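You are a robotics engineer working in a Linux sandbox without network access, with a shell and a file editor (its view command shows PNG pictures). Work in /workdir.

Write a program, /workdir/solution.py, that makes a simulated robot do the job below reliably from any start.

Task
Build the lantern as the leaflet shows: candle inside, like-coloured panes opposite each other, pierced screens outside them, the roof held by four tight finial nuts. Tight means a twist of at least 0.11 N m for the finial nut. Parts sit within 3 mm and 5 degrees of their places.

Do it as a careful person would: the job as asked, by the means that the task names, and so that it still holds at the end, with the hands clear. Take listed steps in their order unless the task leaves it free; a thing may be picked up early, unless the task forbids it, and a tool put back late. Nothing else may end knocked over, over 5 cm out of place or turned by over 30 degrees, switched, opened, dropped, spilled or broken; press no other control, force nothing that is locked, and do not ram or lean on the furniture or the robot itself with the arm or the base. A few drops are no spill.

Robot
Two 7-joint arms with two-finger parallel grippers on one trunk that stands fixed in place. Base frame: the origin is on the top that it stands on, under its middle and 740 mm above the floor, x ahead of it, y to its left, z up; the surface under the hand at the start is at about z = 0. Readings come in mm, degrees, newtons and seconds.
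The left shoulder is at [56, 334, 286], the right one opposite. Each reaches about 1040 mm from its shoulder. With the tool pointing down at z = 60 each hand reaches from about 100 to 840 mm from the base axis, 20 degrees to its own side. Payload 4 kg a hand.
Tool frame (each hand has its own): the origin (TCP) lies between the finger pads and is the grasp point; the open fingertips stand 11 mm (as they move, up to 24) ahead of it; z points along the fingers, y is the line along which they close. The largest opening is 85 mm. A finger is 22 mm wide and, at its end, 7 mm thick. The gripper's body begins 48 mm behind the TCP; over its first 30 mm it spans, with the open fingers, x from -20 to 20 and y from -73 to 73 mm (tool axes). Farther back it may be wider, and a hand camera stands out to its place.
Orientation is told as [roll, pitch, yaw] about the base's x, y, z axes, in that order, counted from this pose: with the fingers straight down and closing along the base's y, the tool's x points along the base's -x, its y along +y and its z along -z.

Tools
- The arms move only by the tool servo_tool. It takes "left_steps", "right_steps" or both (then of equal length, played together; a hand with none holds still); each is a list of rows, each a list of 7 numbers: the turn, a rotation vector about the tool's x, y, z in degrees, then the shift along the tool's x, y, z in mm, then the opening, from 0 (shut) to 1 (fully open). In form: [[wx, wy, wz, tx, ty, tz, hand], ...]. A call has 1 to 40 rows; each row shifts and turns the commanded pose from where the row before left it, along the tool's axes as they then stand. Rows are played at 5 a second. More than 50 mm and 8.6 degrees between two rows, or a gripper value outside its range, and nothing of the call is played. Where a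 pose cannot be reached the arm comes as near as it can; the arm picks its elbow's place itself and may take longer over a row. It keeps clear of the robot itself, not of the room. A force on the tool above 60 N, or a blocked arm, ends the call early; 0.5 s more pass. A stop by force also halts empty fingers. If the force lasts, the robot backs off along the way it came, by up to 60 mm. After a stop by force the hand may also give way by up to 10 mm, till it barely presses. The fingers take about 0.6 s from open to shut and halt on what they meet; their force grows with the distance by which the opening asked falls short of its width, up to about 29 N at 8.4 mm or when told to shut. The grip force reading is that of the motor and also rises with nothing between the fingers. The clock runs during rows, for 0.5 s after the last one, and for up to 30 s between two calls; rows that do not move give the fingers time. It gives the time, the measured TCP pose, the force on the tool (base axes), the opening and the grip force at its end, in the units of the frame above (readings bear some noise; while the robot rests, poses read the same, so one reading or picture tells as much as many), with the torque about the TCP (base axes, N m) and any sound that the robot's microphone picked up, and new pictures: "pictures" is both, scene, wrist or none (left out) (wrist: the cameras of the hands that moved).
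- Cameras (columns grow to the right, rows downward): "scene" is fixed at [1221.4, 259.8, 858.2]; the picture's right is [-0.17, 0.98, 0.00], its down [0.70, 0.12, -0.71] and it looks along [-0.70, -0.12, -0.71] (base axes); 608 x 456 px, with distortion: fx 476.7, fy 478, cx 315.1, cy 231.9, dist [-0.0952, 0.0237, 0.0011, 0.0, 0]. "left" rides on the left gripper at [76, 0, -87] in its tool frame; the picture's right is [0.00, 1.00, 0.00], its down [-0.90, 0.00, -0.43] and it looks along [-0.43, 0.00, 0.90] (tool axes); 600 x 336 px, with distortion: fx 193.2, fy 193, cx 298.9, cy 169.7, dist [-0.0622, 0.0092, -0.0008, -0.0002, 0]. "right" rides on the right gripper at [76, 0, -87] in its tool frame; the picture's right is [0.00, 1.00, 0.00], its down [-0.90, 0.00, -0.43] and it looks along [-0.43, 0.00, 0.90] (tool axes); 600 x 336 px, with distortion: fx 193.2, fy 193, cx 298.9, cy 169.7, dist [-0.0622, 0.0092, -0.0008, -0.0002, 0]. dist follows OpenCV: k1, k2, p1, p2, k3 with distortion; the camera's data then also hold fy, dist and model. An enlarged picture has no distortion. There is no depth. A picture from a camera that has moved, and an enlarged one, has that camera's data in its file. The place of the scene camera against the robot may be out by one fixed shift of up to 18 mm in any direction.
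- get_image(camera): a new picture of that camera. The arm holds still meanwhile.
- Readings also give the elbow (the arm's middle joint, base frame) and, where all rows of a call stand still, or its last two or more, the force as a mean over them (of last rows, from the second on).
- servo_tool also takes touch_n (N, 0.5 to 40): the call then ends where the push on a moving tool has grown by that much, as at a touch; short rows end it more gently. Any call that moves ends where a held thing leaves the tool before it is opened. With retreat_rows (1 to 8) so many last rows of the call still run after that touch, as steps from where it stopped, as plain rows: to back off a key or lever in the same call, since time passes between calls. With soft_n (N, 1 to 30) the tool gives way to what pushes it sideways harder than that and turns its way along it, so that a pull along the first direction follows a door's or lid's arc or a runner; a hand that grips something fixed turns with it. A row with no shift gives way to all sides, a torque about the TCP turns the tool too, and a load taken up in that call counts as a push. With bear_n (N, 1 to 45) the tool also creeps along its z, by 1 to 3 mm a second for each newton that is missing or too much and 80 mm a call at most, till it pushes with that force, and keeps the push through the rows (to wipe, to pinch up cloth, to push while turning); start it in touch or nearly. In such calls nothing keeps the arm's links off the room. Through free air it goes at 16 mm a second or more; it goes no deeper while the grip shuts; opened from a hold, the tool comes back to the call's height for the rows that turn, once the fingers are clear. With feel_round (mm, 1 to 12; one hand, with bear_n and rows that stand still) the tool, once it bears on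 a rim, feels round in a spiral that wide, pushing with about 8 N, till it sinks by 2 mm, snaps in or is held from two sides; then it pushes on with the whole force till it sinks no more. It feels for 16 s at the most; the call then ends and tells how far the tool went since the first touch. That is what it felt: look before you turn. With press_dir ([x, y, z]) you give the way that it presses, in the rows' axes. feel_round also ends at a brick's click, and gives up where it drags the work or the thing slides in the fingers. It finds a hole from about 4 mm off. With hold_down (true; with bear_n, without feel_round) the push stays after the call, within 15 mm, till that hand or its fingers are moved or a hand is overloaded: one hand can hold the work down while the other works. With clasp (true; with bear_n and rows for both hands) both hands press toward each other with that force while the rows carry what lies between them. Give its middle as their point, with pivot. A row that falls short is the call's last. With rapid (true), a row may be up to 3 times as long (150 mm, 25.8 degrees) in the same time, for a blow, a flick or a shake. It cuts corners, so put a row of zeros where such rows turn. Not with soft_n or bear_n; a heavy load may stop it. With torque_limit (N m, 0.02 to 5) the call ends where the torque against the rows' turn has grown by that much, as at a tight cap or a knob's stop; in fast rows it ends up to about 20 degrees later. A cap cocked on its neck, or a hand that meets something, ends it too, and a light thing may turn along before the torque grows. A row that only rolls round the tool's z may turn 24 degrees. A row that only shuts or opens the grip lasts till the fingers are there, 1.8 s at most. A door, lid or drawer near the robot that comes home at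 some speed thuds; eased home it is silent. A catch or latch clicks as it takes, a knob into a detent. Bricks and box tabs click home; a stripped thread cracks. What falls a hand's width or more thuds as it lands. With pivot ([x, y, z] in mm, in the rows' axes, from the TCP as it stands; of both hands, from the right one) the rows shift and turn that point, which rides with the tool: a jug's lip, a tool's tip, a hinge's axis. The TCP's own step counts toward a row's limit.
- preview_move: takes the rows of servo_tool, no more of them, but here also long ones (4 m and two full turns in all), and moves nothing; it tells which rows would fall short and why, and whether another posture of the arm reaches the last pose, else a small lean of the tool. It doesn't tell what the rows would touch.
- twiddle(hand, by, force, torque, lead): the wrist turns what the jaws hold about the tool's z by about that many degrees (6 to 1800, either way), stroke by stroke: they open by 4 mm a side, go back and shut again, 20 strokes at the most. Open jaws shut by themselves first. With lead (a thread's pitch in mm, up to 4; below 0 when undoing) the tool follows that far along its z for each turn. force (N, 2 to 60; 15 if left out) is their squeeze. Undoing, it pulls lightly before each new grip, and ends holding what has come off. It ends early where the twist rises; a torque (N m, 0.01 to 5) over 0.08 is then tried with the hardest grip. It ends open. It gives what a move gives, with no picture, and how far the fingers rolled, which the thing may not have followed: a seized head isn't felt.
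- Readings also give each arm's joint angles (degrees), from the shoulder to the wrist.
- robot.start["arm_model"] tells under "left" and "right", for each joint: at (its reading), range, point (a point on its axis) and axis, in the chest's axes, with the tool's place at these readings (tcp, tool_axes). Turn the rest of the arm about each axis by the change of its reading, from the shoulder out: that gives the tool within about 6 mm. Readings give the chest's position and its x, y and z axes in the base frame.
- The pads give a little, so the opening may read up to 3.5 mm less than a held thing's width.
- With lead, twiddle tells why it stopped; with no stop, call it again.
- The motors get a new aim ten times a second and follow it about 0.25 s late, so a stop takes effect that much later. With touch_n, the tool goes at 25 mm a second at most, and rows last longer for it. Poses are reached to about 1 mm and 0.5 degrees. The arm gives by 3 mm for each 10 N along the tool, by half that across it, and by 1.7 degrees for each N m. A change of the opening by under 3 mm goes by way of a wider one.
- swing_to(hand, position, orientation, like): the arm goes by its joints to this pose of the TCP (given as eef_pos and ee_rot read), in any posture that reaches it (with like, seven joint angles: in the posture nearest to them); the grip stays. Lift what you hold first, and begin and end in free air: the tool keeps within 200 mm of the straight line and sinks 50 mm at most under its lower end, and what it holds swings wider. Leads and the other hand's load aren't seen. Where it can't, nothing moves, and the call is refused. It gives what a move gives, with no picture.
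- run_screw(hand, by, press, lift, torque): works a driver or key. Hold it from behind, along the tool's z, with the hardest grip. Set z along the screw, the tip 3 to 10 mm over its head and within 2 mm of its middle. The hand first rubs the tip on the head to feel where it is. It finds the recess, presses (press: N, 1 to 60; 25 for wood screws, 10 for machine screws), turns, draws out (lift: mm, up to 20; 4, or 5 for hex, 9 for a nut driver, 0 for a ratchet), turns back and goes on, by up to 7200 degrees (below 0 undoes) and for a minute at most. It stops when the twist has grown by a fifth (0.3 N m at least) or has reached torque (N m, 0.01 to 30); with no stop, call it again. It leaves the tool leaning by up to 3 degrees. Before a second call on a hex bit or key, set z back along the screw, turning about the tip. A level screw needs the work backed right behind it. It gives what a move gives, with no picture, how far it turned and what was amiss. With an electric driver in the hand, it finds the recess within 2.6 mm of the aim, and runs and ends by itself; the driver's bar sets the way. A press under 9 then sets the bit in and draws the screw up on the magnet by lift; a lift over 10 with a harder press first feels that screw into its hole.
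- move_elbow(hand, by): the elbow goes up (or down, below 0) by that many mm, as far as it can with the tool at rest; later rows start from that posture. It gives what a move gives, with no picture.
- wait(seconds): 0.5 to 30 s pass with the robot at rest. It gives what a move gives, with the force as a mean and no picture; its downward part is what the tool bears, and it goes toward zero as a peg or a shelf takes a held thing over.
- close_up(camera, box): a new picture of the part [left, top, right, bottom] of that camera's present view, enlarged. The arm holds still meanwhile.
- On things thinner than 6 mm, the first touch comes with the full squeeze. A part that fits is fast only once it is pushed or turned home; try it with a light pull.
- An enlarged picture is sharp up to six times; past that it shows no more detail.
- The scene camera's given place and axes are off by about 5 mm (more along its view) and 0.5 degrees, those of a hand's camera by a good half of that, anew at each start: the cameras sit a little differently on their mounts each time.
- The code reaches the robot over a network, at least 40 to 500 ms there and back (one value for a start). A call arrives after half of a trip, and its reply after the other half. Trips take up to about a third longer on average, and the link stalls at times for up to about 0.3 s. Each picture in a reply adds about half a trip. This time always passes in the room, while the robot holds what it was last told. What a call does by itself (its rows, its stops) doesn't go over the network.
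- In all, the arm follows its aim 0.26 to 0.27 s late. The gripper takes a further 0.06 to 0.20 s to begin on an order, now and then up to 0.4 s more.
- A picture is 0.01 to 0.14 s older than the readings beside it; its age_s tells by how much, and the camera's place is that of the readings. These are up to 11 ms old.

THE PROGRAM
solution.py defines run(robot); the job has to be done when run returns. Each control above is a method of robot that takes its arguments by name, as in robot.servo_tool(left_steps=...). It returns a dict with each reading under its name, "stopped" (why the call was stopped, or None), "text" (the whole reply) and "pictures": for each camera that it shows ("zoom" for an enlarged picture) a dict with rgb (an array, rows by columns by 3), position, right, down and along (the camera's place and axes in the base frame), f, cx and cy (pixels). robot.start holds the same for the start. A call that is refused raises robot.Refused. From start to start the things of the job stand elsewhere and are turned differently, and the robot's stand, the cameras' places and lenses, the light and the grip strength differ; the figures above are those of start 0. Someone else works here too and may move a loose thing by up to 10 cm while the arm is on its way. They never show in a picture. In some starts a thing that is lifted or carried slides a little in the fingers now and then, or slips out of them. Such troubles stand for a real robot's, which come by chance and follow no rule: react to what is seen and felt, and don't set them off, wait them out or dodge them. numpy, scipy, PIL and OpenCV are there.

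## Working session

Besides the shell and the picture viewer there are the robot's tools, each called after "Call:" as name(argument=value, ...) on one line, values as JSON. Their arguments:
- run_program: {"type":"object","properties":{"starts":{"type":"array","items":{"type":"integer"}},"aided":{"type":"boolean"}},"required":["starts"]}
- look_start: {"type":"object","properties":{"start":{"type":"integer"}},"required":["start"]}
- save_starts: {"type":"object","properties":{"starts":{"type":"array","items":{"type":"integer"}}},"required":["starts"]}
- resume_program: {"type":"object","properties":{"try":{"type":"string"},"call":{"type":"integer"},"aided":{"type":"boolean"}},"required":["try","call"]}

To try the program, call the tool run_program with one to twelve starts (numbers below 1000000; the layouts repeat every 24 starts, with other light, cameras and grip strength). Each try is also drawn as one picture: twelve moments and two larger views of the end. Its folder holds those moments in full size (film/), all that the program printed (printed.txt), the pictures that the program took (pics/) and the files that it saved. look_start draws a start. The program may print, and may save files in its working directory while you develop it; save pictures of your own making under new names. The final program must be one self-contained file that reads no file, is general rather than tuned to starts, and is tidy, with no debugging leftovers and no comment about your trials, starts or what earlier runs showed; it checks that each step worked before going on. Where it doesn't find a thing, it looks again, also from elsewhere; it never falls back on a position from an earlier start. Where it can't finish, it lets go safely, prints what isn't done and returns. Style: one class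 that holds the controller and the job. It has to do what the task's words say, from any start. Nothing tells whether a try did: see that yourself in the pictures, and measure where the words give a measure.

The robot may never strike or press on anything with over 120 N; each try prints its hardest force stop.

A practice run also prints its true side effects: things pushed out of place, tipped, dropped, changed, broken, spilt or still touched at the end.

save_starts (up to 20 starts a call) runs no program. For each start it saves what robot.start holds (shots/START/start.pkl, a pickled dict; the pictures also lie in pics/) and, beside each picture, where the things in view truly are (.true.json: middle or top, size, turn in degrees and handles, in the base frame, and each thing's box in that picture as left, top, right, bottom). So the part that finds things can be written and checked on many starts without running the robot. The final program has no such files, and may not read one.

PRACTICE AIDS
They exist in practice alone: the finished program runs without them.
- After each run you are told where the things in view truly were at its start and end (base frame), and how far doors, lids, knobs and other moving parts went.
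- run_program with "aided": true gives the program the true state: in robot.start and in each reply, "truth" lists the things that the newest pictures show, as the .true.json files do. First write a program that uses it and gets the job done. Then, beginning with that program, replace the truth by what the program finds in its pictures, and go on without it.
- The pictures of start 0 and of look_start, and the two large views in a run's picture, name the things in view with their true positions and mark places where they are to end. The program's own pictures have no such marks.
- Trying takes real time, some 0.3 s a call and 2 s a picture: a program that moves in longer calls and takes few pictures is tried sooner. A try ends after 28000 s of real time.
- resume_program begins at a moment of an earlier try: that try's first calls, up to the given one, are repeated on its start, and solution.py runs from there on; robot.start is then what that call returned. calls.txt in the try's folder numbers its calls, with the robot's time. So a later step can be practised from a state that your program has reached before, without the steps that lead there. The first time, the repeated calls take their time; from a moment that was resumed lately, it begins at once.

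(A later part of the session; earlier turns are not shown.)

```bash
cd /workdir && cat src/c_vision.py src/d_find.py
```

```text
    # ---- Reading pictures ----

    def project(self, view, points):
        seen = carry(inv(view.tool @ self.mount[view.hand]), points)
        return seen[..., :2] / np.maximum(seen[..., 2:], 1) * view.focus + view.middle

    def eye(self, view):
        return place_of(view.tool @ self.mount[view.hand])

    @staticmethod
    def tint(view, colour=None):
        """How much each pixel is of a colour, from 0 to 1; without one, its log brightness."""
        if not hasattr(view, "tints"):
            rgb = cv2.GaussianBlur(view.rgb.astype(np.float32), (0, 0), 0.8)
            red, green, blue = np.log(rgb + 4).transpose(2, 0, 1)
            warm, yellow = red - green, green - blue
            excess = {"brass": np.minimum(yellow - 0.6 * warm - 0.36, 0.63 - warm),
                      "white": np.minimum(np.minimum(0.09 - warm, 0.2 - yellow), blue - 4.4),
                      "orange": np.minimum(warm - 0.63, yellow),
                      "purple": -0.3 - yellow,
                      "yellow": (yellow - 0.5) / 2.5,
                      "steel": (0.45 - warm - yellow) / 3}
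            view.tints = {name: np.clip(0.5 + value / 0.16, 0, 1) for name, value in excess.items()}
            view.tints["glass"] = view.tints["orange"] + view.tints["purple"]
            view.tints["any"], view.tints[None] = np.ones_like(warm), np.log(rgb + 20)
        return view.tints[colour]

    def share(self, views, colour, points):
        """At each point, the share of the views that show a colour there."""
        total, count = 0, 0.6
        for view in views:
            pixels = self.project(view, points).astype(np.float32)
            shown, seen = (cv2.remap(self.tint(view, name), pixels, None, cv2.INTER_LINEAR) for name in (colour, "any"))
            total, count = total + shown, count + seen
        return total / count

    def spot(self, views, kind, others):
        """Yields rough poses where a survey shows a kind of part, the likeliest first."""
        model = PARTS[kind]
        scores, yaws = np.full(TABLE.shape[:2], -1.0), np.zeros(TABLE.shape[:2])
        for signs in model.signs:
            maps = [self.share(views, colour, TABLE + UP * points[0, 2]) for colour, points, _ in signs]
            for yaw in [0] if model.tilts else range(0, model.period, 4):
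                score = np.zeros_like(scores)
                for shares, (_, points, weight) in zip(maps, signs):
                    for step in (carry(spin(yaw), points)[:, :2] / CELL).round().astype(int):
                        score += np.roll(shares, -step, (0, 1)) * (weight / len(points))
                yaws[score > scores] = yaw
                scores = np.maximum(scores, score)
        left, right = (norm(TABLE - self.shoulder[hand] * (1 - UP), axis=-1) for hand in SIDE)
        covered = binary_erosion(self.share(views, "any", TABLE + 17 * UP) > 0.5, iterations=7)
        scores[~covered | (left > 950) | (np.minimum(left, right) < 170)] = -1
        taken = [self.leaflet, *[carry(other.pose, PARTS[other.kind].bulk) for other in others]]
        while True:
            cells = ((np.concatenate(taken) - TABLE[0, 0])[:, :2] / CELL).round().astype(int)
            mask = np.zeros(scores.shape, bool)
            mask[tuple(np.clip(cells, 0, np.array(scores.shape) - 1).T)] = True
            scores[binary_dilation(mask, iterations=5)] = -1
            best = np.unravel_index(scores.argmax(), scores.shape)
            if scores[best] < 0.25:
                return
            where = pose(TABLE[best] + UP * model.level) @ spin(yaws[best])
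            taken = [carry(where, model.bulk)]
            yield where

    def spot_leaflet(self, views):
        """Points that fill the room over the largest white patch of the table."""
        white = self.share(views, "white", TABLE) > 0.5
        labels, count = label(white)
        patch = np.zeros(white.shape, np.uint8)
        if count:
            cells = np.argwhere(labels == np.bincount(labels[white]).argmax())
            cv2.fillConvexPoly(patch, cv2.convexHull(cells[:, ::-1].astype(np.int32)), 1)
        feet = TABLE[::2, ::2][patch[::2, ::2] > 0]
        return np.concatenate([feet + UP * height for height in np.linspace(0, 265, 16)])

    def hidden(self, view, kind):
        """The pixels in which the fingers or their load hide a kind of part."""
        finger = np.concatenate([oblong(12, 4.5, finger_reach(view.width) + 1) + (0, view.width / 2 + 3.5, 0),
                                 oblong(12, 9, -20) + (0, view.width / 2 + 8, 0), oblong(20, 30, -48) + (0, 43, 0)])
        bodies = [finger, finger * (1, -1, 1)]
        if view.load and view.load.kind != kind:
            bodies.append(carry(inv(view.load.hold), PARTS[view.load.kind].bulk))
        mask = np.zeros(view.rgb.shape[:2], np.uint8)
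        for body in bodies:
            pixels = np.clip(self.project(view, carry(view.tool, body)), -9000, 9000).astype(np.int32)
            cv2.fillConvexPoly(mask, cv2.convexHull(pixels), 1)
        return mask

    def outline(self, view, kind, where):
        """Points on the edges that a part shows (in its own axes), and the normals to them in the picture."""
        model = PARTS[kind]
        pieces = model.edges[model.edges[:, 0, 2] < carry(inv(where), self.eye(view))[2]]
        for body in model.bodies:
            corners = self.project(view, carry(where, body)).astype(np.float32)
            hull = cv2.convexHull(corners, returnPoints=False).ravel()
            pieces = np.concatenate([pieces, dashes(body[hull], np.ptp(body[:, 2]) / 16)])
        ends = self.project(view, carry(where, pieces))
        inside = ((ends > 3) & (ends < np.array(view.rgb.shape[1::-1]) - 4)).all((1, 2))
        ends, pieces = ends[inside], pieces[inside]
        shown = self.hidden(view, kind)[tuple(ends[:, 0, ::-1].astype(int).T)] == 0
        return pieces[shown].mean(1), unit(ends[shown, 1] - ends[shown, 0])[:, ::-1] * (1, -1)

    def gauge(self, view, kind, where):
        """Pixels to the mm at a part."""
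        seen = carry(inv(view.tool @ self.mount[view.hand]) @ where, UP * PARTS[kind].size[2] * 0.7)
        return view.focus / max(seen[2], 50)

    @staticmethod
    def contrast(image, pixels, normals):
        """The step in a picture across rows of points; in a tint, only a step down counts."""
        inner, outer = (cv2.remap(image, (pixels + way * normals).astype(np.float32), None,
                                  cv2.INTER_LINEAR, borderMode=cv2.BORDER_REPLICATE) for way in (-1, 1))
        return norm(inner - outer, axis=-1) if image.ndim == 3 else np.maximum(inner - outer, 0)

    def search(self, views, kind, poses, shifts, step):
        """Of some poses, each moved by some shifts, the one whose edges the pictures show best."""
        scores = np.zeros((len(poses), len(shifts)))
        for view in views:
            reach = max(1, 0.6 * step * self.gauge(view, kind, poses[0]))
            image = cv2.GaussianBlur(self.tint(view, PARTS[kind].colour), (0, 0), 0.6 * reach)
            for score, where in zip(scores, poses):
                points, normals = self.outline(view, kind, where)
                if len(points):
                    pixels = self.project(view, carry(where, points) + shifts[:, None])
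                    score += np.tanh(2 * self.contrast(image, pixels, normals * reach)).sum(1) / (len(points) + 5)
        best, nudge = np.unravel_index(scores.argmax(), scores.shape)
        return pose(shifts[nudge]) @ poses[best]

    def trace(self, view, kind, where, reach):
        """Where the picture has a part's edges, up to so many mm from where they are expected."""
        points, normals = self.outline(view, kind, where)
        if not len(points):
            return points, normals, normals, 0
        gauge = self.gauge(view, kind, where)
        offsets = np.linspace(-1, 1, 41) * (reach * gauge + 0.5)
        pixels = self.project(view, carry(where, points)) + offsets[:, None, None] * normals
        steps = self.contrast(self.tint(view, PARTS[kind].colour), pixels, normals * max(0.8, 0.25 * gauge))
        best = steps.argmax(0)
        found = (steps.max(0) > 0.1) & (best > 0) & (best < 40)
        return points[found], normals[found] / gauge, pixels[best, range(len(best))][found], len(points)

    def fit(self, views, kind, where, free, reaches=(1.5, 1, 0.8), axes=np.eye(3)):
        """Fits a part's pose to the edges in the pictures. free names the shifts (0 to 2) and turns
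        (3 to 5) that it may take in some axes, and those of the camera on its mount (6 to 11)."""
        hand = views[0].hand
        for reach in reaches:
            traces = [self.trace(view, kind, where, reach) for view in views]
            centre, mount = carry(where, UP * PARTS[kind].size[2] / 2), self.mount[hand]

            def moved(values):
                change = np.zeros(12)
                change[free] = values
                self.mount[hand] = mount @ pose(change[6:9], change[9:])
                return pose(axes @ change[:3]) @ swing(centre, axes @ change[3:6]) @ where

            def misses(values):
                trial = moved(values)
                return np.concatenate([0.05 * values] + [
                    ((self.project(view, carry(trial, points)) - pixels) * normals).sum(1)
                    for view, (points, normals, pixels, _) in zip(views, traces)])

            where = moved(least_squares(misses, np.zeros(len(free)), loss="cauchy", f_scale=reach / 4,
                                        xtol=1e-3, ftol=1e-4).x)
        return where

    def match(self, view, kind, where):
        """The share of a part's edges that a picture shows where a pose puts them."""
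        points, normals, pixels, count = self.trace(view, kind, where, 2)
        misses = ((self.project(view, carry(where, points)) - pixels) * normals).sum(1)
        return (np.abs(misses) < 0.8).sum() / (count + 5)

    # ---- Finding things ----

    def sweep(self, hand, centres):
        """Pictures of the table from high over some places."""
        views = []
        for centre in centres:
            out = (centre - self.shoulder[hand]) * (1 - UP)
            eye = centre * (1 - UP) - unit(out) * (norm(out) - 500) / 6 + 470 * UP
            self.view_from(hand, eye)
            views.append(self.snap(hand, centre * (1 - UP), 190))
        return views

    def fan(self, hand, turn=0):
        return [self.shoulder[hand] + radius * heading(SIDE[hand] * (angle + turn)) for radius, angle in FAN]

    @staticmethod
    def underside(kind, where):
        """The height of a part's lowest point."""
        return carry(where, PARTS[kind].bodies[0] if PARTS[kind].tilts else PARTS[kind].bulk)[:, 2].min()

    def resting(self, kind, place, tilt, yaw):
        """The pose of a round part that rests on a place."""
        where = spin(yaw) @ pitch(tilt) @ shift(z=-PARTS[kind].size[2] / 2 if tilt > 45 else 0)
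        return pose(place - UP * self.underside(kind, where)) @ where

    @staticmethod
    def middle(thing):
        return carry(thing.pose, UP * PARTS[thing.kind].size[2] / 2)

    @staticmethod
    def freedoms(kind, where):
        """The shifts and turns that a resting part shows."""
        return [0, 1] if PARTS[kind].bodies and tilt_of(where) < 45 else [0, 1, 5]

    @staticmethod
    def align(kind, where, like):
        """Of the like poses of an upright part, the one that is turned least from another pose."""
        turn = bearing(like[:, 0]) - bearing(where[:, 0])
        return where @ spin(turn - wrap(turn, PARTS[kind].period))

    def snap_at(self, hand, thing, margin):
        size = PARTS[thing.kind].size
        if size[2] > 100:
            return self.snap(hand, carry(thing.pose, UP * min(size[2] - 10, 149)), 0.55 * size[0] + margin)
        return self.snap(hand, self.middle(thing), 0.62 * size.max() + margin)

    def locate_round(self, views, kind, centre):
        """The pose of a round part near a place: it may stand or lie, on the table or on a board."""
        fits = []
        for tilt in PARTS[kind].tilts:
            for yaws in np.arange(0, 360, 15).reshape(4, -1) if tilt else [[0]]:
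                where = self.search(views, kind, [self.resting(kind, centre, tilt, yaw) for yaw in yaws],
                                    lattice(span(21, 3), span(21, 3), (0, BOARD)), 3)
                where = self.fit(views, kind, where, [2, *self.freedoms(kind, where)], (6, 4.5, 3, 1.2))
                height = self.underside(kind, where)
                where = shift(z=BOARD * (height > BOARD / 2) - height) @ where
                fits.append(self.fit(views, kind, where, self.freedoms(kind, where), (2, 1.2, 0.8)))
        where = max(fits, key=lambda where: sum(self.match(view, kind, where) for view in views))
        if kind == "candle" and tilt_of(where) > 45:
            flame = lattice((0,), (-1, 1), range(70, 82, 2))
            where = max((where, where @ shift(z=65) @ pitch(180)),
                        key=lambda end: self.share(views, "brass", carry(end, flame)[None]).mean())
        return where

    def locate_square(self, views, kind, rough, calibrate):
        """The pose of an upright part with corners, from a rough one."""
        step = 1 if kind in SHEETS else 2.5
        where = self.search(views, kind, [rough @ spin(angle) for angle in span(7, 1.2)],
                            lattice(span(6 * step, step), span(6 * step, step), (0,)), step)
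        reaches = (7, 6, 5, 4, 3, 2, 1.2, 0.8) if calibrate else (2 * step, 1.5 * step, step, 1.2, 0.8)
        free = [0, 1, 5] + [2] * (kind == "roof") + MOUNT_FREEDOMS * calibrate
        return self.align(kind, self.fit(views, kind, where, free, reaches), rough)

    def miscoloured(self, views, kind, where, height=SHEET_HEIGHT):
        """Whether a line across a sheet shows that it is of another kind."""
        line = carry(where, lattice(span(36, 6), (0,), (height,)))[None]
        return kind in SHEETS and any((self.share(views, colour, line).mean() > 0.12) != (colour == SHEETS[kind])
                                      for colour in ("orange", "purple"))

    def stations(self, hand, thing, turn):
        """Where a camera is to look at a thing from, each place with the wrist's twist.
        They are turned round the thing, and farther if something would hide a nut."""
        centre, obstacles = self.middle(thing), self.obstacles(thing)

        def plan(extra):
            for twist, *offset in STATIONS.get(thing.kind, NEAR):
                twist = np.clip(twist + turn + extra, -115, 115)
                yield centre * (1 - UP) + carry(spin(bearing(centre - self.shoulder[hand]) + twist), offset), twist

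        def room(extra):
            sights = np.linspace(centre, [eye for eye, _ in plan(extra)], 30)[2:]
            return min(obstacles.query(sights)[0].min(), 18)

        return plan(max(sorted(range(-105, 106, 15), key=abs), key=room) if thing.kind == "nut" else 0)

    def inspect(self, hand, thing, turn=0):
        """Looks at a thing from near by and fits its pose; tells whether it is there.
        A hand's first sight of the frame also shows how its camera sits on its mount."""
        kind, centre, views = thing.kind, self.middle(thing) * (1 - UP), []
        for eye, twist in self.stations(hand, thing, turn):
            self.view_from(hand, eye, twist)
            views.append(self.snap_at(hand, thing, 12))
        mount, calibrate = self.mount[hand], kind == "frame" and hand not in self.calibrated
        if PARTS[kind].tilts:
            where, enough = self.locate_round(views, kind, centre), 0.46
        else:
            where, enough = self.locate_square(views, kind, thing.pose, calibrate), 0.25 if kind == "rack" else 0.38
        matches = [self.match(view, kind, where) for view in views]
        if np.mean(matches) < enough or min(matches) < 0.6 * enough or self.miscoloured(views, kind, where):
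            self.mount[hand] = mount
            return False
        if calibrate:
            self.calibrated.add(hand)
        thing.pose, thing.views = where, views
        return True

    def find(self, hand, thing):
        """Finds a thing where it was last seen, or else round there, or else anywhere on the table."""
        if self.inspect(hand, thing):
            return
        racked = (*SHEETS, "rack") if thing.kind in SHEETS else ()
        last, others = thing.pose, [other for other in self.things if other is not thing and other.kind not in racked]
        for centres, reach, turn in ((self.middle(thing) + circle(80, 0, 4), 180, 25),
                                     (self.fan(hand, -4), 2000, -25), (self.fan(hand, 6), 2000, 50)):
            spots = (spot for spot in self.spot(self.sweep(hand, centres), thing.kind, others)
                     if norm(place_of(spot - last)) < reach and norm(place_of(spot - self.aim[OTHER[hand]])[:2]) > 250)
            for where in islice(spots, 3):
                guess = SimpleNamespace(kind=thing.kind, pose=self.align(thing.kind, where, last))
                if self.inspect(hand, guess, turn):
                    thing.pose, thing.views = guess.pose, guess.views
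                    return
        raise RuntimeError(f"the {thing.kind} was not found")

    def confirm(self, hand, thing, slack=4, enough=0.3):
        """Takes a last look at a thing from where the hand is; tells whether it is still there."""
        kind, view = thing.kind, self.snap_at(hand, thing, 14)
        where = self.search([view], kind, [thing.pose], lattice(span(slack, 1), span(slack, 1), (0,)), 1.2)
        where = self.fit([view], kind, where, self.freedoms(kind, where))
        if self.match(view, kind, where) < enough:
            return False
        if thing.views and thing is not self.frame and norm(place_of(where - thing.pose)) < 2.5:
            where = self.fit([*thing.views, view], kind, where, self.freedoms(kind, where))
        thing.pose = where
        return True

    def confirm_seat(self, hand, seat):
        """Takes a last look at the frame or, once the roof hides that, at the bare stud under a seat."""
        if self.frame.kind == "frame":
            return self.confirm(hand, self.frame)
        expected = self.frame.pose @ shift(*seat[:2, 3], POST_TOP + PLATE)
        stud = SimpleNamespace(kind="stud", pose=expected, views=[])
        seen = self.confirm(hand, stud, 8, 0.55)
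        self.frame.pose = pose(place_of(stud.pose - expected)) @ self.frame.pose
        return seen

    def regard(self, hand):
        """Looks at the load between the fingers, notes how it sits now and gives how far it has slid."""
        thing, tool = self.load[hand], self.tool(hand)
        kind, expected = thing.kind, tool @ inv(thing.hold)
        if kind not in IN_HAND:
            return 0
        height, size, free = IN_HAND[kind]
        view = self.snap(hand, carry(expected, height * UP) - 8 * UP, size)
        step, reaches = (1.2, (1, 0.6)) if kind == "nut" else (2, (3.5, 2.2, 1.5, 1, 0.8))
        drops = -UP * np.arange(-3, 0.45 * PARTS[kind].size[2], 0.7)[:, None]
        where = self.search([view], kind, [expected], drops, step)
        where = self.fit([view], kind, where, free, reaches, spin(bearing(tool[:3, 1]) - 90)[:3, :3])
        if self.match(view, kind, where) < 0.3:
            return 0
        self.seize(hand, thing, where)
        return norm(place_of(where - expected))
```

```bash
cd /workdir && cat src/e_handle.py src/f_job.py
```

```text
    # ---- Taking and putting things ----

    @staticmethod
    def grasp(height, lean=0, depth=0):
        """A tool pose in a part's axes: the pads meet the part's axis at a height, so far past the TCP."""
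        return shift(z=height) @ pitch(lean) @ HANG @ shift(z=-depth)

    def obstacles(self, but):
        points = [carry(thing.pose, PARTS[thing.kind].bulk) for thing in self.things if thing is not but]
        return cKDTree(np.concatenate([*points, self.leaflet, TRUNK]))

    def strain(self, hand, where, obstacles, opening=None):
        """How near a tool pose and the way to it come to the arm's limits and to other things."""
        elbow, wrist = self.limbs(hand, where)
        forearm, outward = unit(wrist - elbow), unit((wrist - self.shoulder[hand]) * (1 - UP))
        margins = [(160 - abs(self.twist(hand, where))) / 105, (norm(wrist - self.shoulder[hand]) - 240) / 20,
                   ((forearm - forearm @ where[:3, 2] * where[:3, 2]) @ outward - 0.15) / 0.25,
                   ((carry(where, HAND[:, :3])[:, 2] - HAND[:, 3]).min() - BOARD) / 15,
                   (norm((wrist - self.shoulder[OTHER[hand]])[:2]) - 220) / 20]
        if min(margins) > 0:
            margins.append(min(self.slack(hand, where), self.slack(hand, where @ shift(z=-APPROACH)) + 5) / 20)
        if min(margins) > 0:
            balls = np.array([*HAND, *jaws(opening)]) if opening else HAND
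            centres = carry(where, balls[:, :3] - UP * np.array([0, 0.5, 1])[:, None, None] * APPROACH)
            links = np.linspace((self.shoulder[hand], elbow), (elbow, wrist), 8)[1:]
            for points, radii in ((centres, balls[:, 3]), (links, (72, 45))):
                margins.append((obstacles.query(points, distance_upper_bound=90)[0] - radii).min() / 15)
        return sum(max(1 - margin, 0) ** 2 for margin in margins) if min(margins) > 0 else np.inf

    def missed(self, tool):
        """How often the fingers have missed a thing when they came this way."""
        return sum(norm(place_of(miss - tool)) < 20 and norm(turn_of(inv(miss) @ tool)) < 35 for miss in self.misses)

    def effort(self, hand, kind, where, hold, obstacles, opening=None):
        """The strain of holding a resting thing, and how near the fingertips come to what it rests on."""
        tool = where @ hold
        if abs(tool[2, 1]) > 0.36 or tool[2, 2] > -0.4:
            return np.inf
        strain = self.strain(hand, tool, obstacles, opening) + (2.5 * tool[2, 1]) ** 2
        if strain == np.inf:
            return strain
        tips = [oblong(11, width / 2 + 7, finger_reach(width)) for width in GRIPS[kind]]
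        gap = carry(tool, tips)[..., 2].min() - self.underside(kind, where)
        return strain + max(1 - gap / 4, 0) ** 2 + 3 * self.missed(tool) if gap > 0.8 else np.inf

    def choose(self, hand, thing, holds, targets=()):
        """Of some holds, each with a cost, the easiest by which to take a thing and to put it at
        a target. Gives the thing's like pose that it counts from, the hold and the target, or None."""
        kind, obstacles = thing.kind, self.obstacles(thing)
        sources = [thing.pose @ spin(angle) for angle in range(0, 360, PARTS[kind].period)]
        best, way = np.inf, None
        for hold, cost in sorted(holds, key=lambda option: option[1]):
            if cost >= best:
                break
            takes = [self.effort(hand, kind, source, hold, obstacles, GRIPS[kind][1]) for source in sources]
            cost += min(takes)
            if cost < best:
                puts = [self.effort(hand, kind, target, hold, obstacles) + min(tilt_of(target), 20) / 20
                        for target in targets] or [0]
                if cost + min(puts) < best:
                    best = cost + min(puts)
                    way = sources[np.argmin(takes)], hold, (targets or [None])[np.argmin(puts)]
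        return way

    def close_in(self, hand, kind, goal):
        """Goes the last way to a grasp and shuts the fingers, or else backs away with open ones."""
        width, opening = GRIPS[kind]
        self.move(hand, goal @ shift(z=8 - APPROACH), pace=8)
        if not self.move(hand, goal, pace=4, touch_n=5):
            self.move(hand, self.aim[hand] @ shift(z=-1.5))
        if norm(place_of(self.tool(hand) - goal)) > 10 or abs(self.grip(hand, 0) - width) > 1.2 + width / 15:
            self.misses.append(goal)
            self.grip(hand, opening)
            self.move(hand, goal @ shift(z=-APPROACH), pace=10)
            raise RuntimeError(f"the fingers missed the {kind}")

    def take(self, hand, thing, way):
        """Picks a thing up in a chosen way."""
        if way is None:
            raise RuntimeError(f"the {thing.kind} can't be taken where it is")
        thing.pose, hold, _ = way
        self.opening[hand] = GRIPS[thing.kind][1]
        self.travel(hand, thing.pose @ hold @ shift(z=-APPROACH))
        if not self.confirm(hand, thing):
            raise RuntimeError(f"the {thing.kind} has been moved")
        self.close_in(hand, thing.kind, thing.pose @ hold)
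        if thing.kind in IN_HAND:
            thing.views = []
            self.confirm(hand, thing, 2)
        self.seize(hand, thing, thing.pose)
        self.rise(hand, 20, pace=8)
        if self.regard(hand) > 8:
            self.lower(hand, thing.pose)
            self.release(hand, thing.pose)
            raise RuntimeError(f"the {thing.kind} slid in the fingers")

    def seize(self, hand, thing, where):
        """Notes a thing as held at a pose, but centred and squared between the pads."""
        held = inv(self.tool(hand)) @ where
        axis = held[:3, 2] * (1, 0, 1)
        held = swing(carry(held, UP * place_of(inv(held))[2]),
                     np.degrees(np.cross(held[:3, 2], unit(axis)))) @ held
        if thing.kind in SHEETS:
            held = held @ spin(wrap(bearing(inv(held)[:, 0]), 180))
        thing.hold = inv(shift(y=-held[1, 3]) @ held)
        self.load[hand] = thing

    def gap(self, hand, seat):
        """How far the load is above a seat."""
        return self.tool(hand)[2, 3] - (seat @ self.load[hand].hold)[2, 3]

    def lower(self, hand, seat, near=14, force=5):
        """Lowers the load onto a seat till it touches, slowly for the last mm, and gives the gap.
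        A load that slips out meanwhile is next looked for on that seat."""
        thing = self.load[hand]
        goal = seat @ thing.hold
        try:
            if self.gap(hand, seat) < near + 2 or self.move(hand, shift(z=near) @ goal, pace=5, touch_n=force):
                self.move(hand, shift(z=-4) @ goal, pace=1.5, touch_n=force)
        except RuntimeError:
            thing.pose, thing.views = seat, []
            raise
        return self.gap(hand, seat)

    def release(self, hand, seat, opening=None, back=APPROACH):
        """Lets go of the load at a seat and draws the fingers away from it."""
        thing, self.load[hand] = self.load[hand], None
        thing.pose, thing.views = seat, []
        self.grip(hand, opening or GRIPS[thing.kind][1])
        self.move(hand, self.aim[hand] @ shift(z=-back), pace=10)

    def probe(self, hand, goal):
        """Presses the shut fingertips down to a tool pose, and gives how far above it they are held up."""
        self.grip(hand, 0)
        if self.move(hand, shift(z=8) @ goal, pace=5, touch_n=12):
            self.move(hand, shift(z=-5) @ goal, pace=1.5, touch_n=6)
        gap = self.tool(hand)[2, 3] - goal[2, 3]
        self.rise(hand, 30)
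        return gap

    def set_down(self, hand, seat):
        """Carries the load to a place on the table and leaves it there."""
        self.travel(hand, shift(z=45) @ seat @ self.load[hand].hold)
        self.regard(hand)
        self.move(hand, shift(z=35) @ seat @ self.load[hand].hold, pace=5, touch_n=5)
        self.lower(hand, seat)
        self.release(hand, seat)

    def bring(self, hand, seats, height, back=0):
        """Carries the load over the frame, its foot at a height and so far back from the camera, and
        sees where the frame is. Gives the easiest of some seats, which are in the frame's axes."""
        hold = self.load[hand].hold
        for _ in range(3):
            obstacles = self.obstacles(self.load[hand])
            seat = min(seats, key=lambda seat: (self.strain(hand, self.frame.pose @ seat @ hold, obstacles),
                                                abs(self.twist(hand, self.frame.pose @ seat @ hold))))
            goal = shift(z=height - seat[2, 3]) @ self.frame.pose @ seat @ hold
            self.travel(hand, pose(-back * goal[:3, 0]) @ goal)
            if self.confirm_seat(hand, seat):
                return self.frame.pose @ seat
            self.park(hand)
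            self.find(OTHER[hand], self.frame)
            self.park(OTHER[hand])
        raise RuntimeError("the frame can't be made out")

    # ---- The job ----

    def first(self, kind):
        return next(thing for thing in self.things if thing.kind == kind)

    def strike_off(self, thing):
        self.things = [other for other in self.things if other is not thing]

    def survey(self):
        """Finds the parts roughly, then the frame and the rack exactly."""
        for hand in ("right", "left"):
            self.park(hand)
        self.ceiling, views = 175, []
        for turn in (0, -6, 6):
            views += self.sweep("left", self.fan("left", turn))
            self.things, self.leaflet = [], self.spot_leaflet(views)
            for kind, count in KIT.items():
                self.things += [SimpleNamespace(kind=kind, pose=where, views=[])
                                for where in islice(self.spot(views, kind, self.things), count)]
            if len(self.things) == sum(KIT.values()):
                break
        else:
            raise RuntimeError("some parts were not found")
        self.frame, rack, self.clearing = self.first("frame"), self.first("rack"), place_of(self.first("roof").pose)
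        self.find("left", self.frame)
        self.park("left")
        self.find("right", self.frame)
        self.find("right", rack)
        for slot in SLOTS:
            where = rack.pose @ pose(slot)
            face = carry(where, lattice(span(36, 12), (0,), (70, 100)))[None]
            kind = max(SHEETS, key=lambda kind: self.share(views + rack.views, SHEETS[kind], face).mean())
            self.things.append(SimpleNamespace(kind=kind, pose=where, views=[], home=None))
        if [sum(thing.kind == kind for thing in self.things) for kind in SHEETS] != [2, 2, 4]:
            raise RuntimeError("the panes and screens could not be told apart")
        self.park("right")

    def pass_candle(self, candle):
        """Picks up the lying candle with the left hand, and takes it over by its top with the right."""
        holds = [(self.grasp(20, lean, depth), abs(abs(lean) - 90) / 30 + depth / 10)
                 for lean in (*range(-120, -70, 5), *range(75, 125, 5)) for depth in (3, 6, 10)]
        self.take("left", candle, self.choose("left", candle, holds))
        meeting = pose((430, 20, 290), (45, 0, 0)) @ spin(90)
        meeting = min((meeting @ spin(angle) for angle in (0, 180)), key=lambda where: (where @ candle.hold)[2, 2])
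        self.travel("left", meeting @ candle.hold)
        hold = min((spin(angle) @ self.grasp(56) for angle in (0, 180)), key=lambda hold: (meeting @ hold)[2, 0])
        self.opening["right"] = GRIPS["candle"][1]
        self.travel("right", meeting @ hold @ shift(z=-APPROACH - 20))
        self.regard("left")
        where = self.tool("left") @ inv(candle.hold)
        where = where @ spin(bearing((inv(where) @ meeting)[:, 0]))
        self.close_in("right", "candle", where @ hold)
        self.seize("right", candle, where)
        places = [place_of(self.frame.pose) * share + self.shoulder["left"] * (1 - UP) * (1 - share)
                  for share in (0.4, 0.5, 0.6)]
        obstacles = self.obstacles(candle)
        aside = min((pose(place) @ spin(angle) for place in places for angle in range(0, 360, 45)),
                    key=lambda seat: self.strain("right", seat @ candle.hold, obstacles, GRIPS["candle"][1]))
        self.release("left", aside, 75)
        self.park("left")

    def set_candle(self):
        candle, hand = self.first("candle"), "left"
        seats = [shift(z=FLOOR) @ spin(angle) for angle in range(0, 360, 90)]
        self.find(hand, candle)
        if tilt_of(candle.pose) > 45:
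            self.pass_candle(candle)
            hand = "right"
        else:
            holds = [(self.grasp(height, lean, 10), abs(lean) / 15 + height / 40)
                     for lean in range(-30, 31, 2) for height in (44, 56)]
            self.take(hand, candle, self.choose(hand, candle, holds, [self.frame.pose @ seat for seat in seats]))
        for _ in range(4):
            seat = self.bring(hand, seats, 180)
            self.regard(hand)
            self.move(hand, shift(z=150) @ seat @ candle.hold, pace=5)
            if abs(self.lower(hand, seat)) < 4.5:
                break
            self.rise(hand, 180 - FLOOR, pace=15)
        else:
            raise RuntimeError("the candle does not go into its ring")
        self.release(hand, seat, 58, 0)
        self.rise(hand, 130, pace=15)
        if not self.confirm(hand, candle) or norm(place_of(candle.pose - seat)) > 4:
            raise RuntimeError("the candle does not stand in its ring")
        self.strike_off(candle)
        self.park(hand)

    def insert(self, hand, slot):
        """Leads the held sheet into a slot and lets go. No finger fits between a
        screen and its pane, so a screen slides down the last part by itself."""
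        sheet = self.load[hand]
        for nudge in ((0, 0), (0, 1.2), (2, 0), (0, -1.2), (-2, 0), (0, 2.5), (0, -2.5)):
            seat = self.bring(hand, [slot, slot @ spin(180)], 195) @ shift(*nudge)
            if self.lower(hand, shift(z=116) @ seat, 40, 7) < 0:
                break
            self.rise(hand, 40, pace=10)
        else:
            raise RuntimeError(f"the {sheet.kind} does not go into its slot")
        goal = shift(z=1) @ seat @ sheet.hold
        if sheet.kind == "screen":
            goal[2, 3] = FLOOR + SHEET_HEIGHT + FINGERTIP + 2
        self.move(hand, goal, pace=5, touch_n=8)
        self.release(hand, seat, 14, 52)

    def set_sheet(self, kind, side):
        """Sets a sheet in and presses on its edge, to feel that it is home.
        One that slips out right over its slot may have fallen home as well."""
        sheet, hand = self.first(kind), "right"
        slot = spin(side) @ shift(0, 57.9 if kind == "screen" else 50.8, FLOOR)
        if sheet.home is not None and self.find_toppled(hand, sheet):
            hand = self.pass_sheet(self.pinch_up(sheet))
        else:
            self.find(hand, sheet)
            sheet.home = sheet.pose
            self.take(hand, sheet, self.choose(hand, sheet, [(self.grasp(105), 0)]))
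        try:
            self.insert(hand, slot)
        except RuntimeError:
            if self.load[hand] or norm(place_of(self.tool(hand) - self.frame.pose @ slot)[:2]) > 8:
                raise
        edge = carry(self.frame.pose @ slot, (0, 3.5, SHEET_HEIGHT + FINGERTIP))
        gap = self.probe(hand, pose(edge - place_of(self.aim[hand])) @ self.aim[hand])
        if abs(gap) > 3:
            sheet.pose = shift(z=gap) @ self.frame.pose @ slot
            raise RuntimeError(f"the {kind} does not sit in its slot")
        self.strike_off(sheet)
        if hand == "left":
            self.park(hand)

    def set_roof(self):
        roof, hand = self.first("roof"), "left"
        seats = [shift(z=POST_TOP) @ spin(angle) for angle in range(0, 360, 90)]
        self.park("right")
        self.find(hand, roof)
        holds = [(self.grasp(65, lean, 12), abs(lean) / 10) for lean in range(-20, 21, 4)]
        self.take(hand, roof, self.choose(hand, roof, holds, [self.frame.pose @ seat for seat in seats]))
        for _ in range(4):
            seat = self.bring(hand, seats, 190, 45)
            self.regard(hand)
            self.move(hand, shift(z=30) @ seat @ roof.hold, pace=5)
            if abs(self.lower(hand, seat, 30)) < 3.5:
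                break
            self.rise(hand, 30, pace=8)
        else:
            raise RuntimeError("the roof does not go over the studs")
        self.release(hand, seat)
        self.strike_off(roof)
        self.frame.kind, self.ceiling = "lantern", 232

    def restage(self, hand, nut):
        """Moves a nut that lies, or stands awkwardly, to where the roof stood, and tells whether it could.
        If one move can't stand it up, it is laid with its tip away from the arm, from where the next can."""
        holds = [(self.grasp(12, lean, depth), (depth - 12) / 5)
                 for lean in range(-160, 161, 4) for depth in (12, 13.5, 15, 17, 18.5, 20)]
        away = bearing(self.clearing - self.shoulder[hand]) + span(30, 15)
        for tilts, yaws in (((0, 10, 20), range(0, 360, 15)), ((88,), away), ((126,), away)):
            targets = [self.resting("nut", self.clearing, tilt, yaw) @ spin(angle)
                       for tilt, yaw, angle in product(tilts, yaws, (0, 180))]
            way = self.choose(hand, nut, holds, targets)
            if way:
                self.park(OTHER[hand])
                self.take(hand, nut, way)
                self.set_down(hand, way[2])
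                self.park(hand)
                return True
        return False

    def fetch_nut(self):
        """Takes the nearest loose nut with the left hand, upright and from straight
        above. One that neither hand can get at waits till the others are gone."""
        nuts = [thing for thing in self.things if thing.kind == "nut"]
        for nut in sorted(nuts, key=lambda nut: norm(place_of(nut.pose) - self.shoulder["left"])):
            for _ in range(5):
                self.find("left", nut)
                way = self.choose("left", nut, [(self.grasp(24), 0)])
                if way:
                    self.take("left", nut, way)
                    return nut
                if not any(self.restage(hand, nut) for hand in SIDE):
                    break
        raise RuntimeError("no nut can be taken")

    def set_nut(self, post):
        """Starts a nut on a stud, with a wobble if it rests on the stud's end.
        A light pull after the first part of a turn tells that the thread has taken."""
        hand, nut = "left", self.fetch_nut()
        seats = [pose(post + THREAD_TOP * UP) @ spin(angle) for angle in range(0, 360, 15)]
        for _ in range(4):
            seat = self.bring(hand, seats, 200)
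            self.regard(hand)
            self.move(hand, shift(z=24) @ seat @ nut.hold, pace=5)
            wobble = 2.2 if self.lower(hand, seat, 24, 4) > 2 else 0
            self.play(hand, [pose(wobble * np.sin(np.pi * part) * heading(1080 * part))
                             @ self.aim[hand] @ spin(75 * part) for part in np.arange(1, 37) / 36], bear_n=5)
            if not self.rise(hand, 20, pace=1, touch_n=4 + max(self.push(hand), 0)):
                break
        else:
            raise RuntimeError("the nut does not take on its stud")
        self.release(hand, seat, back=25)
        self.strike_off(nut)

    def tighten(self, post):
        """Runs a nut down till it is tight, and feels by its tip that it sits on the roof."""
        hand = "left"
        if norm(place_of(self.tool(hand)) - carry(self.frame.pose, post + STUD_TOP * UP)) > 90:
            self.find(hand, self.frame)
        foot = carry(self.frame.pose, post)
        over = pose(foot) @ spin(bearing(foot - self.shoulder[hand]) + 180) @ HANG
        self.opening[hand] = GRIPS["nut"][1]
        self.travel(hand, shift(z=THREAD_TOP + 60) @ over)
        if not self.move(hand, shift(z=THREAD_TOP + 28) @ over, pace=3, touch_n=5):
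            raise RuntimeError("the fingers do not go round the nut")
        for _ in range(5):
            stop = self.note(hand, self.robot.twiddle(hand=hand, by=1800, lead=0.8, torque=TORQUE))["stopped"]
            if stop:
                break
        self.opening[hand] = GRIPS["nut"][1]
        self.rise(hand, 45, pace=10)
        tip = POST_TOP + PLATE + PARTS["nut"].size[2] + FINGERTIP
        gap = self.probe(hand, shift(z=tip - self.aim[hand][2, 3]) @ self.aim[hand])
        if "rose to the torque" not in str(stop) or abs(gap) > 2.5:
            raise RuntimeError("the nut is not tight on the roof")
        self.park(hand)

    def recover(self):
        """Puts back what the hands hold, or failing that puts it down, and takes them out of the way."""
        for hand in sorted(SIDE, key=lambda hand: self.load[hand] is not None):
            for last in (False, False, True):
                try:
                    if self.load[hand] and last:
                        self.rise(hand, -self.aim[hand][2, 3], pace=5, touch_n=5)
                        self.release(hand, self.tool(hand) @ inv(self.load[hand].hold))
                    elif self.load[hand]:
                        self.set_down(hand, self.load[hand].pose)
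                    self.park(hand)
                    break
                except self.troubles as trouble:
                    print(trouble)

    def steps(self):
        yield "finding the parts", self.survey
        yield "the candle", self.set_candle
        for kind, sides in (("orange pane", (0, 180)), ("purple pane", (90, 270)), ("screen", (0, 90, 180, 270))):
            for number, side in enumerate(sides, 1):
                yield f"{kind} {number}", partial(self.set_sheet, kind, side)
        yield "the roof", self.set_roof
        for number, post in enumerate(POSTS[[0, 2, 1, 3]], 1):
            yield f"nut {number}", partial(self.set_nut, post)
            yield f"tightening nut {number}", partial(self.tighten, post)

    def build(self):
        steps = list(self.steps())
        for done, (name, step) in enumerate(steps):
            for _ in range(6):
                try:
                    step()
                    break
                except self.troubles as trouble:
                    print(f"{name}: {trouble}")
                    self.recover()
            else:
                print("Not done:", ", ".join(name for name, _ in steps[done:]))
                break
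        else:
            print("The lantern is built.")


def run(robot):
    LanternBuilder(robot).build()
```

```bash
cd /workdir && cat src/trace.py src/x_fall.py; cat /tmp/f5.py; cat lg.py
```

```text
# DEV TRACE (appended to the program for practice runs only)
import sys as _sys, pickle as _pk, time as _tm, traceback as _tb
np.set_printoptions(suppress=True, precision=1, linewidth=220)
def _brief(r):
    return ' | '.join(l[:220] for l in r['text'].split('\n') if l.strip() and not l.startswith(('left_','right_','chest','t:','left joints','right joints','truth','picture','zoom','Picture')))
def _ps(w):
    return f"{place_of(w)} y{bearing(w[:,0]):.1f} t{tilt_of(w):.1f}"
class _Spy:
    def __init__(s, r): s.r = r; s.start = r.start; s.Refused = r.Refused; s.last = r.start; s.n = 0
    def __getattr__(s, n):
        def f(**k):
            s.n += 1
            r = s.last = getattr(s.r, n)(**k)
            h = k.get('hand') or ('left' if 'left_steps' in k else 'right')
            if n != 'close_up':
                print(f"   #{s.n} {r['t']:.0f}s {n[:5]} {h[0]}", r[h+'_eef_pos'], r[h+'_ee_rot'], 'o', r[h+'_opening'], 'F', r[h+'_force'], 'J', np.round(r[h+'_joint angles']).astype(int), _brief(r))
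            return r
        return f
class _Dev(LanternBuilder):
    log = []
    def snap(s, hand, centre, size):
        v = super().snap(hand, centre, size); v.n = s.robot.n; v.truth = s.robot.last.get('truth', [])
        d = dict(vars(v), mount=s.mount[hand], by=[f.name for f in _tb.extract_stack()[-6:-1]]); d['rgb'] = cv2.imencode('.jpg', v.rgb[:, :, ::-1], [1, 97])[1]
        d['load'] = v.load and dict(kind=v.load.kind, hold=v.load.hold); s.log.append(d); s.view = v
        if v.load:
            w = v.tool @ inv(v.load.hold); s.versus('HELD', v.load.kind, w, v.tool)
        return v
    def versus(s, tag, kind, w, axes=np.eye(4)):
        c = carry(w, UP * PARTS[kind].size[2] / 2)
        T = [t for t in s.view.truth if kind in t['name'] and 'board' not in t['name'] and (kind != 'lantern')]
        if T:
            t = min(T, key=lambda t: norm(c - t['centre']))
            print(f'     {tag} {kind} truth-est', (t['centre'] - c) @ axes[:3, :3], 'yaw', round(wrap(t['yaw'] - bearing(w[:, 0]), PARTS[kind].period), 1), 'tilt', t['tilt'], round(tilt_of(w), 1))
    def match(s, view, kind, where):
        m = super().match(view, kind, where)
        if _sys._getframe(1).f_code.co_qualname.startswith('LanternBuilder.locate') or kind == 'toppled' and m < 0.45 and 'find_' in _sys._getframe(1).f_code.co_qualname: return m
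        print(f'     match #{view.n} {kind} {m:.2f}', _ps(where))
        [d for d in s.log if d['n'] == view.n][0].setdefault('fits', []).append((kind, where, m)); return m
    def inspect(s, hand, thing, *a):
        ok = super().inspect(hand, thing, *a); print('  inspect', hand, thing.kind, ok, _ps(thing.pose)); s.versus('', thing.kind, thing.pose)
        return ok
    def probe(s, *a):
        g = super().probe(*a); print(f'  probe {g:.1f}'); return g
    def regard(s, hand):
        h = hand; t = s.load[h]; before = s.tool(h) @ inv(t.hold); d = super().regard(hand); w = s.tool(h) @ inv(t.hold)
        if t.kind in SHEETS: return d
        s.log[-1]['regard'] = (t.kind, before, s.tool(h))
        print(f'  regard {t.kind} slid {d:.1f}'); s.versus('AFTER', t.kind, w, s.tool(h)); return d
    def confirm(s, hand, thing, *a, **k):
        w = thing.pose; ok = super().confirm(hand, thing, *a, **k); print('  confirm', thing.kind, ok, place_of(thing.pose - w)); s.versus('', thing.kind, thing.pose); return ok
    def choose(s, hand, thing, holds, targets=()):
        t = _tm.process_time(); w = super().choose(hand, thing, holds, targets)
        print('  choose', thing.kind, w and (f'take tw{s.twist(hand,w[0]@w[1]):.0f} lean{180-tilt_of(w[0]@w[1]):.0f} hold', _ps(w[1]), w[2] is not None and f'put {_ps(w[2])} tw{s.twist(hand,w[2]@w[1]):.0f} lean{180-tilt_of(w[2]@w[1]):.0f}'), f'{_tm.process_time()-t:.1f}s'); return w
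    def lower(s, *a, **k):
        h = super().lower(*a, **k); print(f'  lower {h:.1f}'); return h
    def recover(s, *a, **k):
        print('TROUBLE', s.robot.n, _sys.exc_info()[1], file=_sys.__stdout__ if _OUT is None else _OUT); return super().recover(*a, **k)
for _n in ('survey', 'set_candle', 'set_sheet', 'set_roof', 'set_nut', 'tighten', 'restage', 'pass_candle', 'sweep'):
    def _w(s, *a, _n=_n, **k):
        print('STEP', _n, [x for x in a if isinstance(x, (str, int))], '#', s.robot.n, f'cpu {_tm.process_time():.0f}'); return getattr(LanternBuilder, _n)(s, *a, **k)
    setattr(_Dev, _n, _w)
_OUT = None
def run(robot):
    global _OUT
    _OUT = _sys.stdout; _sys.stdout = open('out.txt', 'w', buffering=1)
    b = globals().get('_Exp', _Dev)(_Spy(robot))
    try:
        b.build()
    except Exception:
        print(_tb.format_exc()); print(_tb.format_exc()[-900:], file=_OUT)
    finally:
        _pk.dump(b.log, open('log.pkl', 'wb')); _sys.stdout.close(); _sys.stdout = _OUT
        print(open('out.txt').read().strip().split('\n')[-1][:300], b.robot.n, 'calls')
class _Exp(_Dev):
    SKIP = False
    def build(s):
        S = list(super().steps()); s.doom = False
        s.rng = np.random.default_rng(_SEED + int(abs(s.robot.start['left_eef_pos'][0]) * 100 + s.robot.start['pictures']['left']['f'] * 1000))
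        S[0][1](); s.strike_off(s.first('candle'))
        doomed = [2 + s.rng.integers(4), 6 + s.rng.integers(4), 2 + s.rng.integers(8)]
        for i in range(2, max(doomed) + 1):
            name, step = S[i]; s.doom = i in doomed
            for k in range(5):
                try:
                    step()
                    if k: print('OK', name, 'after', k, 'upside down', sum(t['tilt'] > 170 for t in s.view.truth), file=_OUT)
                    break
                except s.troubles as e:
                    print(name, e); s.recover()
                    if 'no finger' in str(e) or 'not found' in str(e): k = 4
                    if k == 4:
                        print('FAILED', name, file=_OUT); s.strike_off(s.first(step.args[0])); break
    def find(s, hand, thing):
        if thing.kind in SHEETS and thing.home is not None:
            raise RuntimeError('not found')
        else: super().find(hand, thing)
    def follow(s, hand, path):
        if not (s.doom and s.load[hand]): return super().follow(hand, path)
        s.doom = False; k = s.rng.integers(1, 5); steps = [inv(a) @ b for a, b in zip(path, path[1:k + 4])]
        rows = [[*turn_of(t).tolist(), *place_of(t).tolist(), 0.0 if i < k else 0.1] for i, t in enumerate(steps)]
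        s.note(hand, s.robot.servo_tool(right_steps=rows)); s.load[hand] = None
        raise RuntimeError('practice drop')
    def find_toppled(s, hand, sheet):
        home = sheet.home; ok = super().find_toppled(hand, sheet); print('  toppled', ok, _ps(sheet.pose)); s.versus('', sheet.kind, sheet.pose)
        T = [t for t in s.view.truth if sheet.kind in t['name'] and 2 < t['tilt'] < 178]
        print('  toppled', ok, s.robot.n, sheet.kind, [(t['tilt'], t.get('foot_top_z'), round(norm(t['centre'] - s.middle(sheet)))) for t in T], file=_OUT); return ok
    def pinch_up(s, sheet):
        w = sheet.pose
        try: return super().pinch_up(sheet)
        finally:
            if s.misses: print('  pinch at', place_of(sheet.hold), 'slant %.0f tilt %.0f' % (np.degrees(np.arcsin((inv(w) @ s.misses[-1])[1, 2])), 180 - tilt_of(s.misses[-1])), s.robot.n, file=_OUT)
    def move(s, hand, goal, pace=30, **k):
        r = super().move(hand, goal, pace, **k)
        if _sys._getframe(1).f_code.co_name == 'pinch_up' and pace == 4:
            s.cnt = 0 if k else s.cnt + 1
            if s.cnt in (0, 1, 6, 14): s.peek(hand); print('     rack', [(t['centre'], t['yaw']) for t in s.view.truth if 'sheet board' in t['name']])
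        return r
    def peek(s, hand):
        s.snap(hand, carry(s.tool(hand), (0, 0, 40)), 90)
_SEED = 1
import sys; sys.path.insert(0,'/workdir'); sys.path.insert(0,'/tmp')
from show import *
from f2 import cases
import time
F={**pickle.load(open('/tmp/f3_0.pkl','rb')),**pickle.load(open('/tmp/f3_11.pkl','rb'))}
class Stop(Exception): pass
class B(LanternBuilder):
    def park(s,h): pass
    def travel(s,h,g): s.goal=h,g; raise Stop
for run,n,st in list(cases())[int(sys.argv[1]):int(sys.argv[2])]:
    if not st['truth'] or F[run,n][0][0]<0.4: continue
    b=B.__new__(B); vars(b).update(st); b.things=[SimpleNamespace(**t) for t in st['things']]
    sh=b.things[st['which']]; sh.home=sh.pose; sh.pose=F[run,n][0][1]; t=time.time()
    print(run,n,sh.kind,st['truth'][0]['tilt'],end=' ')
    try: b.pinch_up(sh)
    except RuntimeError as e: print(e); continue
    except Stop: pass
    h,g=b.goal; tool=b.misses[-1]; rel=inv(sh.pose)@tool
    print(f'{time.time()-t:.0f}s',h,'op%.0f'%b.opening[h],'at',place_of(sh.hold).round(),'dir',sh.hold[:3,2].round(2),'slant%.0f'%np.degrees(np.arcsin(rel[1,2])),'tilt%.0f'%(180-tilt_of(tool)),'strain%.2f'%b.strain(h,tool,b.obstacles(sh),b.opening[h]),end=' | ')
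    b.load[h]=sh
    try: b.pass_sheet(h)
    except Stop: pass
    g=b.goal[1]; o=g@inv(sh.hold)@b.grasp(105); ob=b.obstacles(sh)
    print('meet tilt %.0f %.0f strain %.2f %.2f tw %.0f %.0f'%(180-tilt_of(g),180-tilt_of(o),b.strain(h,g,ob),b.strain(OTHER[h],o,ob),b.twist(h,g),b.twist(OTHER[h],o)),flush=True)
import sys,re,glob
r=glob.glob(f'/workdir/runs/{sys.argv[1]}')[0]; a,b=int(sys.argv[2]),int(sys.argv[3]); n=0
for l in open(r+'/out.txt'):
    m=re.match(r'   #(\d+)',l)
    if m: n=int(m.group(1))
    if a<=n<=b:
        if 'J' not in sys.argv: l=re.sub(r' J \[[^\]]*\]','',l)
        l=l.replace('the force on the tool changed by as much as was asked; the commanded pose now lies on the row\'s line, as far along as the tool got','TOUCH').replace('servo ','').replace('truth-est','t-e')
        print(re.sub(' +',' ',l.rstrip())[:int(__import__("os").environ.get("W",200))])
```

```bash
cd /workdir && ls runs | tail -14; grep -n "TROUBLE\|can't\|could not\|stopped\|missed\|no finger\|practice\|toppled" runs/035_start7/printed.txt runs/035_start4/printed.txt | head -60
```

```text
032_start1
033_start0
033_start1
033_start13
033_start18
034_start0
034_start13
034_start18
035_start2
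035_start3
035_start4
035_start6
035_start7
035_start8
runs/035_start7/printed.txt:1:TROUBLE 57 practice drop
runs/035_start7/printed.txt:2:  toppled True 67 orange pane [(50, [8.0, 91.0], 0)]
runs/035_start7/printed.txt:4:TROUBLE 130 row 1 steps farther than a row can; nothing moved
runs/035_start7/printed.txt:5:  toppled False 143 orange pane [(42, [284.0, 414.0], 339)]
runs/035_start7/printed.txt:6:TROUBLE 143 not found
runs/035_start7/printed.txt:8:TROUBLE 158 the right arm was stopped on its way
runs/035_start7/printed.txt:9:  toppled True 178 orange pane [(94, [0.0, 13.0], 1), (90, [0.0, 3.0], 275)]
runs/035_start7/printed.txt:11:TROUBLE 178 no finger gets under the orange pane
runs/035_start7/printed.txt:13:TROUBLE 195 the left arm could not get to [471.  46. 213.]
runs/035_start7/printed.txt:14:  toppled False 212 purple pane []
runs/035_start7/printed.txt:15:TROUBLE 212 not found
runs/035_start7/printed.txt:17:TROUBLE 226 the right arm was stopped on its way
runs/035_start7/printed.txt:18:  toppled False 243 purple pane []
runs/035_start7/printed.txt:19:TROUBLE 243 not found
runs/035_start7/printed.txt:21:TROUBLE 260 the screen can't be taken where it is
runs/035_start7/printed.txt:22:  toppled False 272 screen []
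runs/035_start7/printed.txt:23:TROUBLE 272 not found
runs/035_start7/printed.txt:25:TROUBLE 288 the screen can't be taken where it is
runs/035_start7/printed.txt:26:  toppled False 300 screen []
runs/035_start7/printed.txt:27:TROUBLE 300 not found
runs/035_start7/printed.txt:29:TROUBLE 314 practice drop
runs/035_start7/printed.txt:30:  toppled True 326 screen [(28, [27.0, 141.0], 0)]
runs/035_start7/printed.txt:32:TROUBLE 327 the left arm could not get to [440. 400. 376.]
runs/035_start7/printed.txt:33:  toppled True 340 screen [(28, [27.0, 141.0], 0)]
runs/035_start7/printed.txt:35:TROUBLE 341 the left arm could not get to [440. 400. 376.]
runs/035_start7/printed.txt:36:  toppled True 354 screen [(28, [27.0, 141.0], 0)]
runs/035_start7/printed.txt:38:TROUBLE 355 the left arm could not get to [440. 400. 376.]
runs/035_start7/printed.txt:39:  toppled True 368 screen [(28, [27.0, 141.0], 1)]
runs/035_start7/printed.txt:41:TROUBLE 369 the left arm could not get to [440. 400. 376.]
runs/035_start7/printed.txt:43:TROUBLE 378 the screen has been moved
runs/035_start7/printed.txt:44:  toppled True 390 screen [(28, [27.0, 141.0], 1)]
runs/035_start7/printed.txt:46:TROUBLE 391 the left arm could not get to [440. 400. 376.]
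runs/035_start7/printed.txt:47:  toppled True 403 screen [(28, [27.0, 141.0], 0)]
runs/035_start7/printed.txt:49:TROUBLE 404 the left arm could not get to [440. 400. 376.]
runs/035_start7/printed.txt:50:  toppled True 417 screen [(28, [27.0, 141.0], 1)]
runs/035_start7/printed.txt:52:TROUBLE 418 the left arm could not get to [440. 400. 376.]
runs/035_start7/printed.txt:53:  toppled True 431 screen [(28, [27.0, 141.0], 1)]
runs/035_start7/printed.txt:55:TROUBLE 432 the left arm could not get to [440. 400. 376.]
runs/035_start4/printed.txt:1:TROUBLE 77 practice drop
runs/035_start4/printed.txt:2:  toppled True 87 orange pane [(68, [0.0, 49.0], 1)]
runs/035_start4/printed.txt:5:TROUBLE 177 practice drop
runs/035_start4/printed.txt:6:  toppled True 187 purple pane [(90, [30.0, 33.0], 0)]
runs/035_start4/printed.txt:9:TROUBLE 301 practice drop
runs/035_start4/printed.txt:10:  toppled True 311 screen [(27, [30.0, 142.0], 2)]
runs/035_start4/printed.txt:12:TROUBLE 338 the fingers missed the screen
runs/035_start4/printed.txt:13:  toppled True 348 screen [(90, [30.0, 32.0], 2)]
runs/035_start4/printed.txt:15:TROUBLE 388 row 1 steps farther than a row can; nothing moved
runs/035_start4/printed.txt:16:TROUBLE 396 the right arm could not get to [ 298. -249.  313.]
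runs/035_start4/printed.txt:17:TROUBLE 404 the right arm could not get to [ 298. -249.  313.]
```

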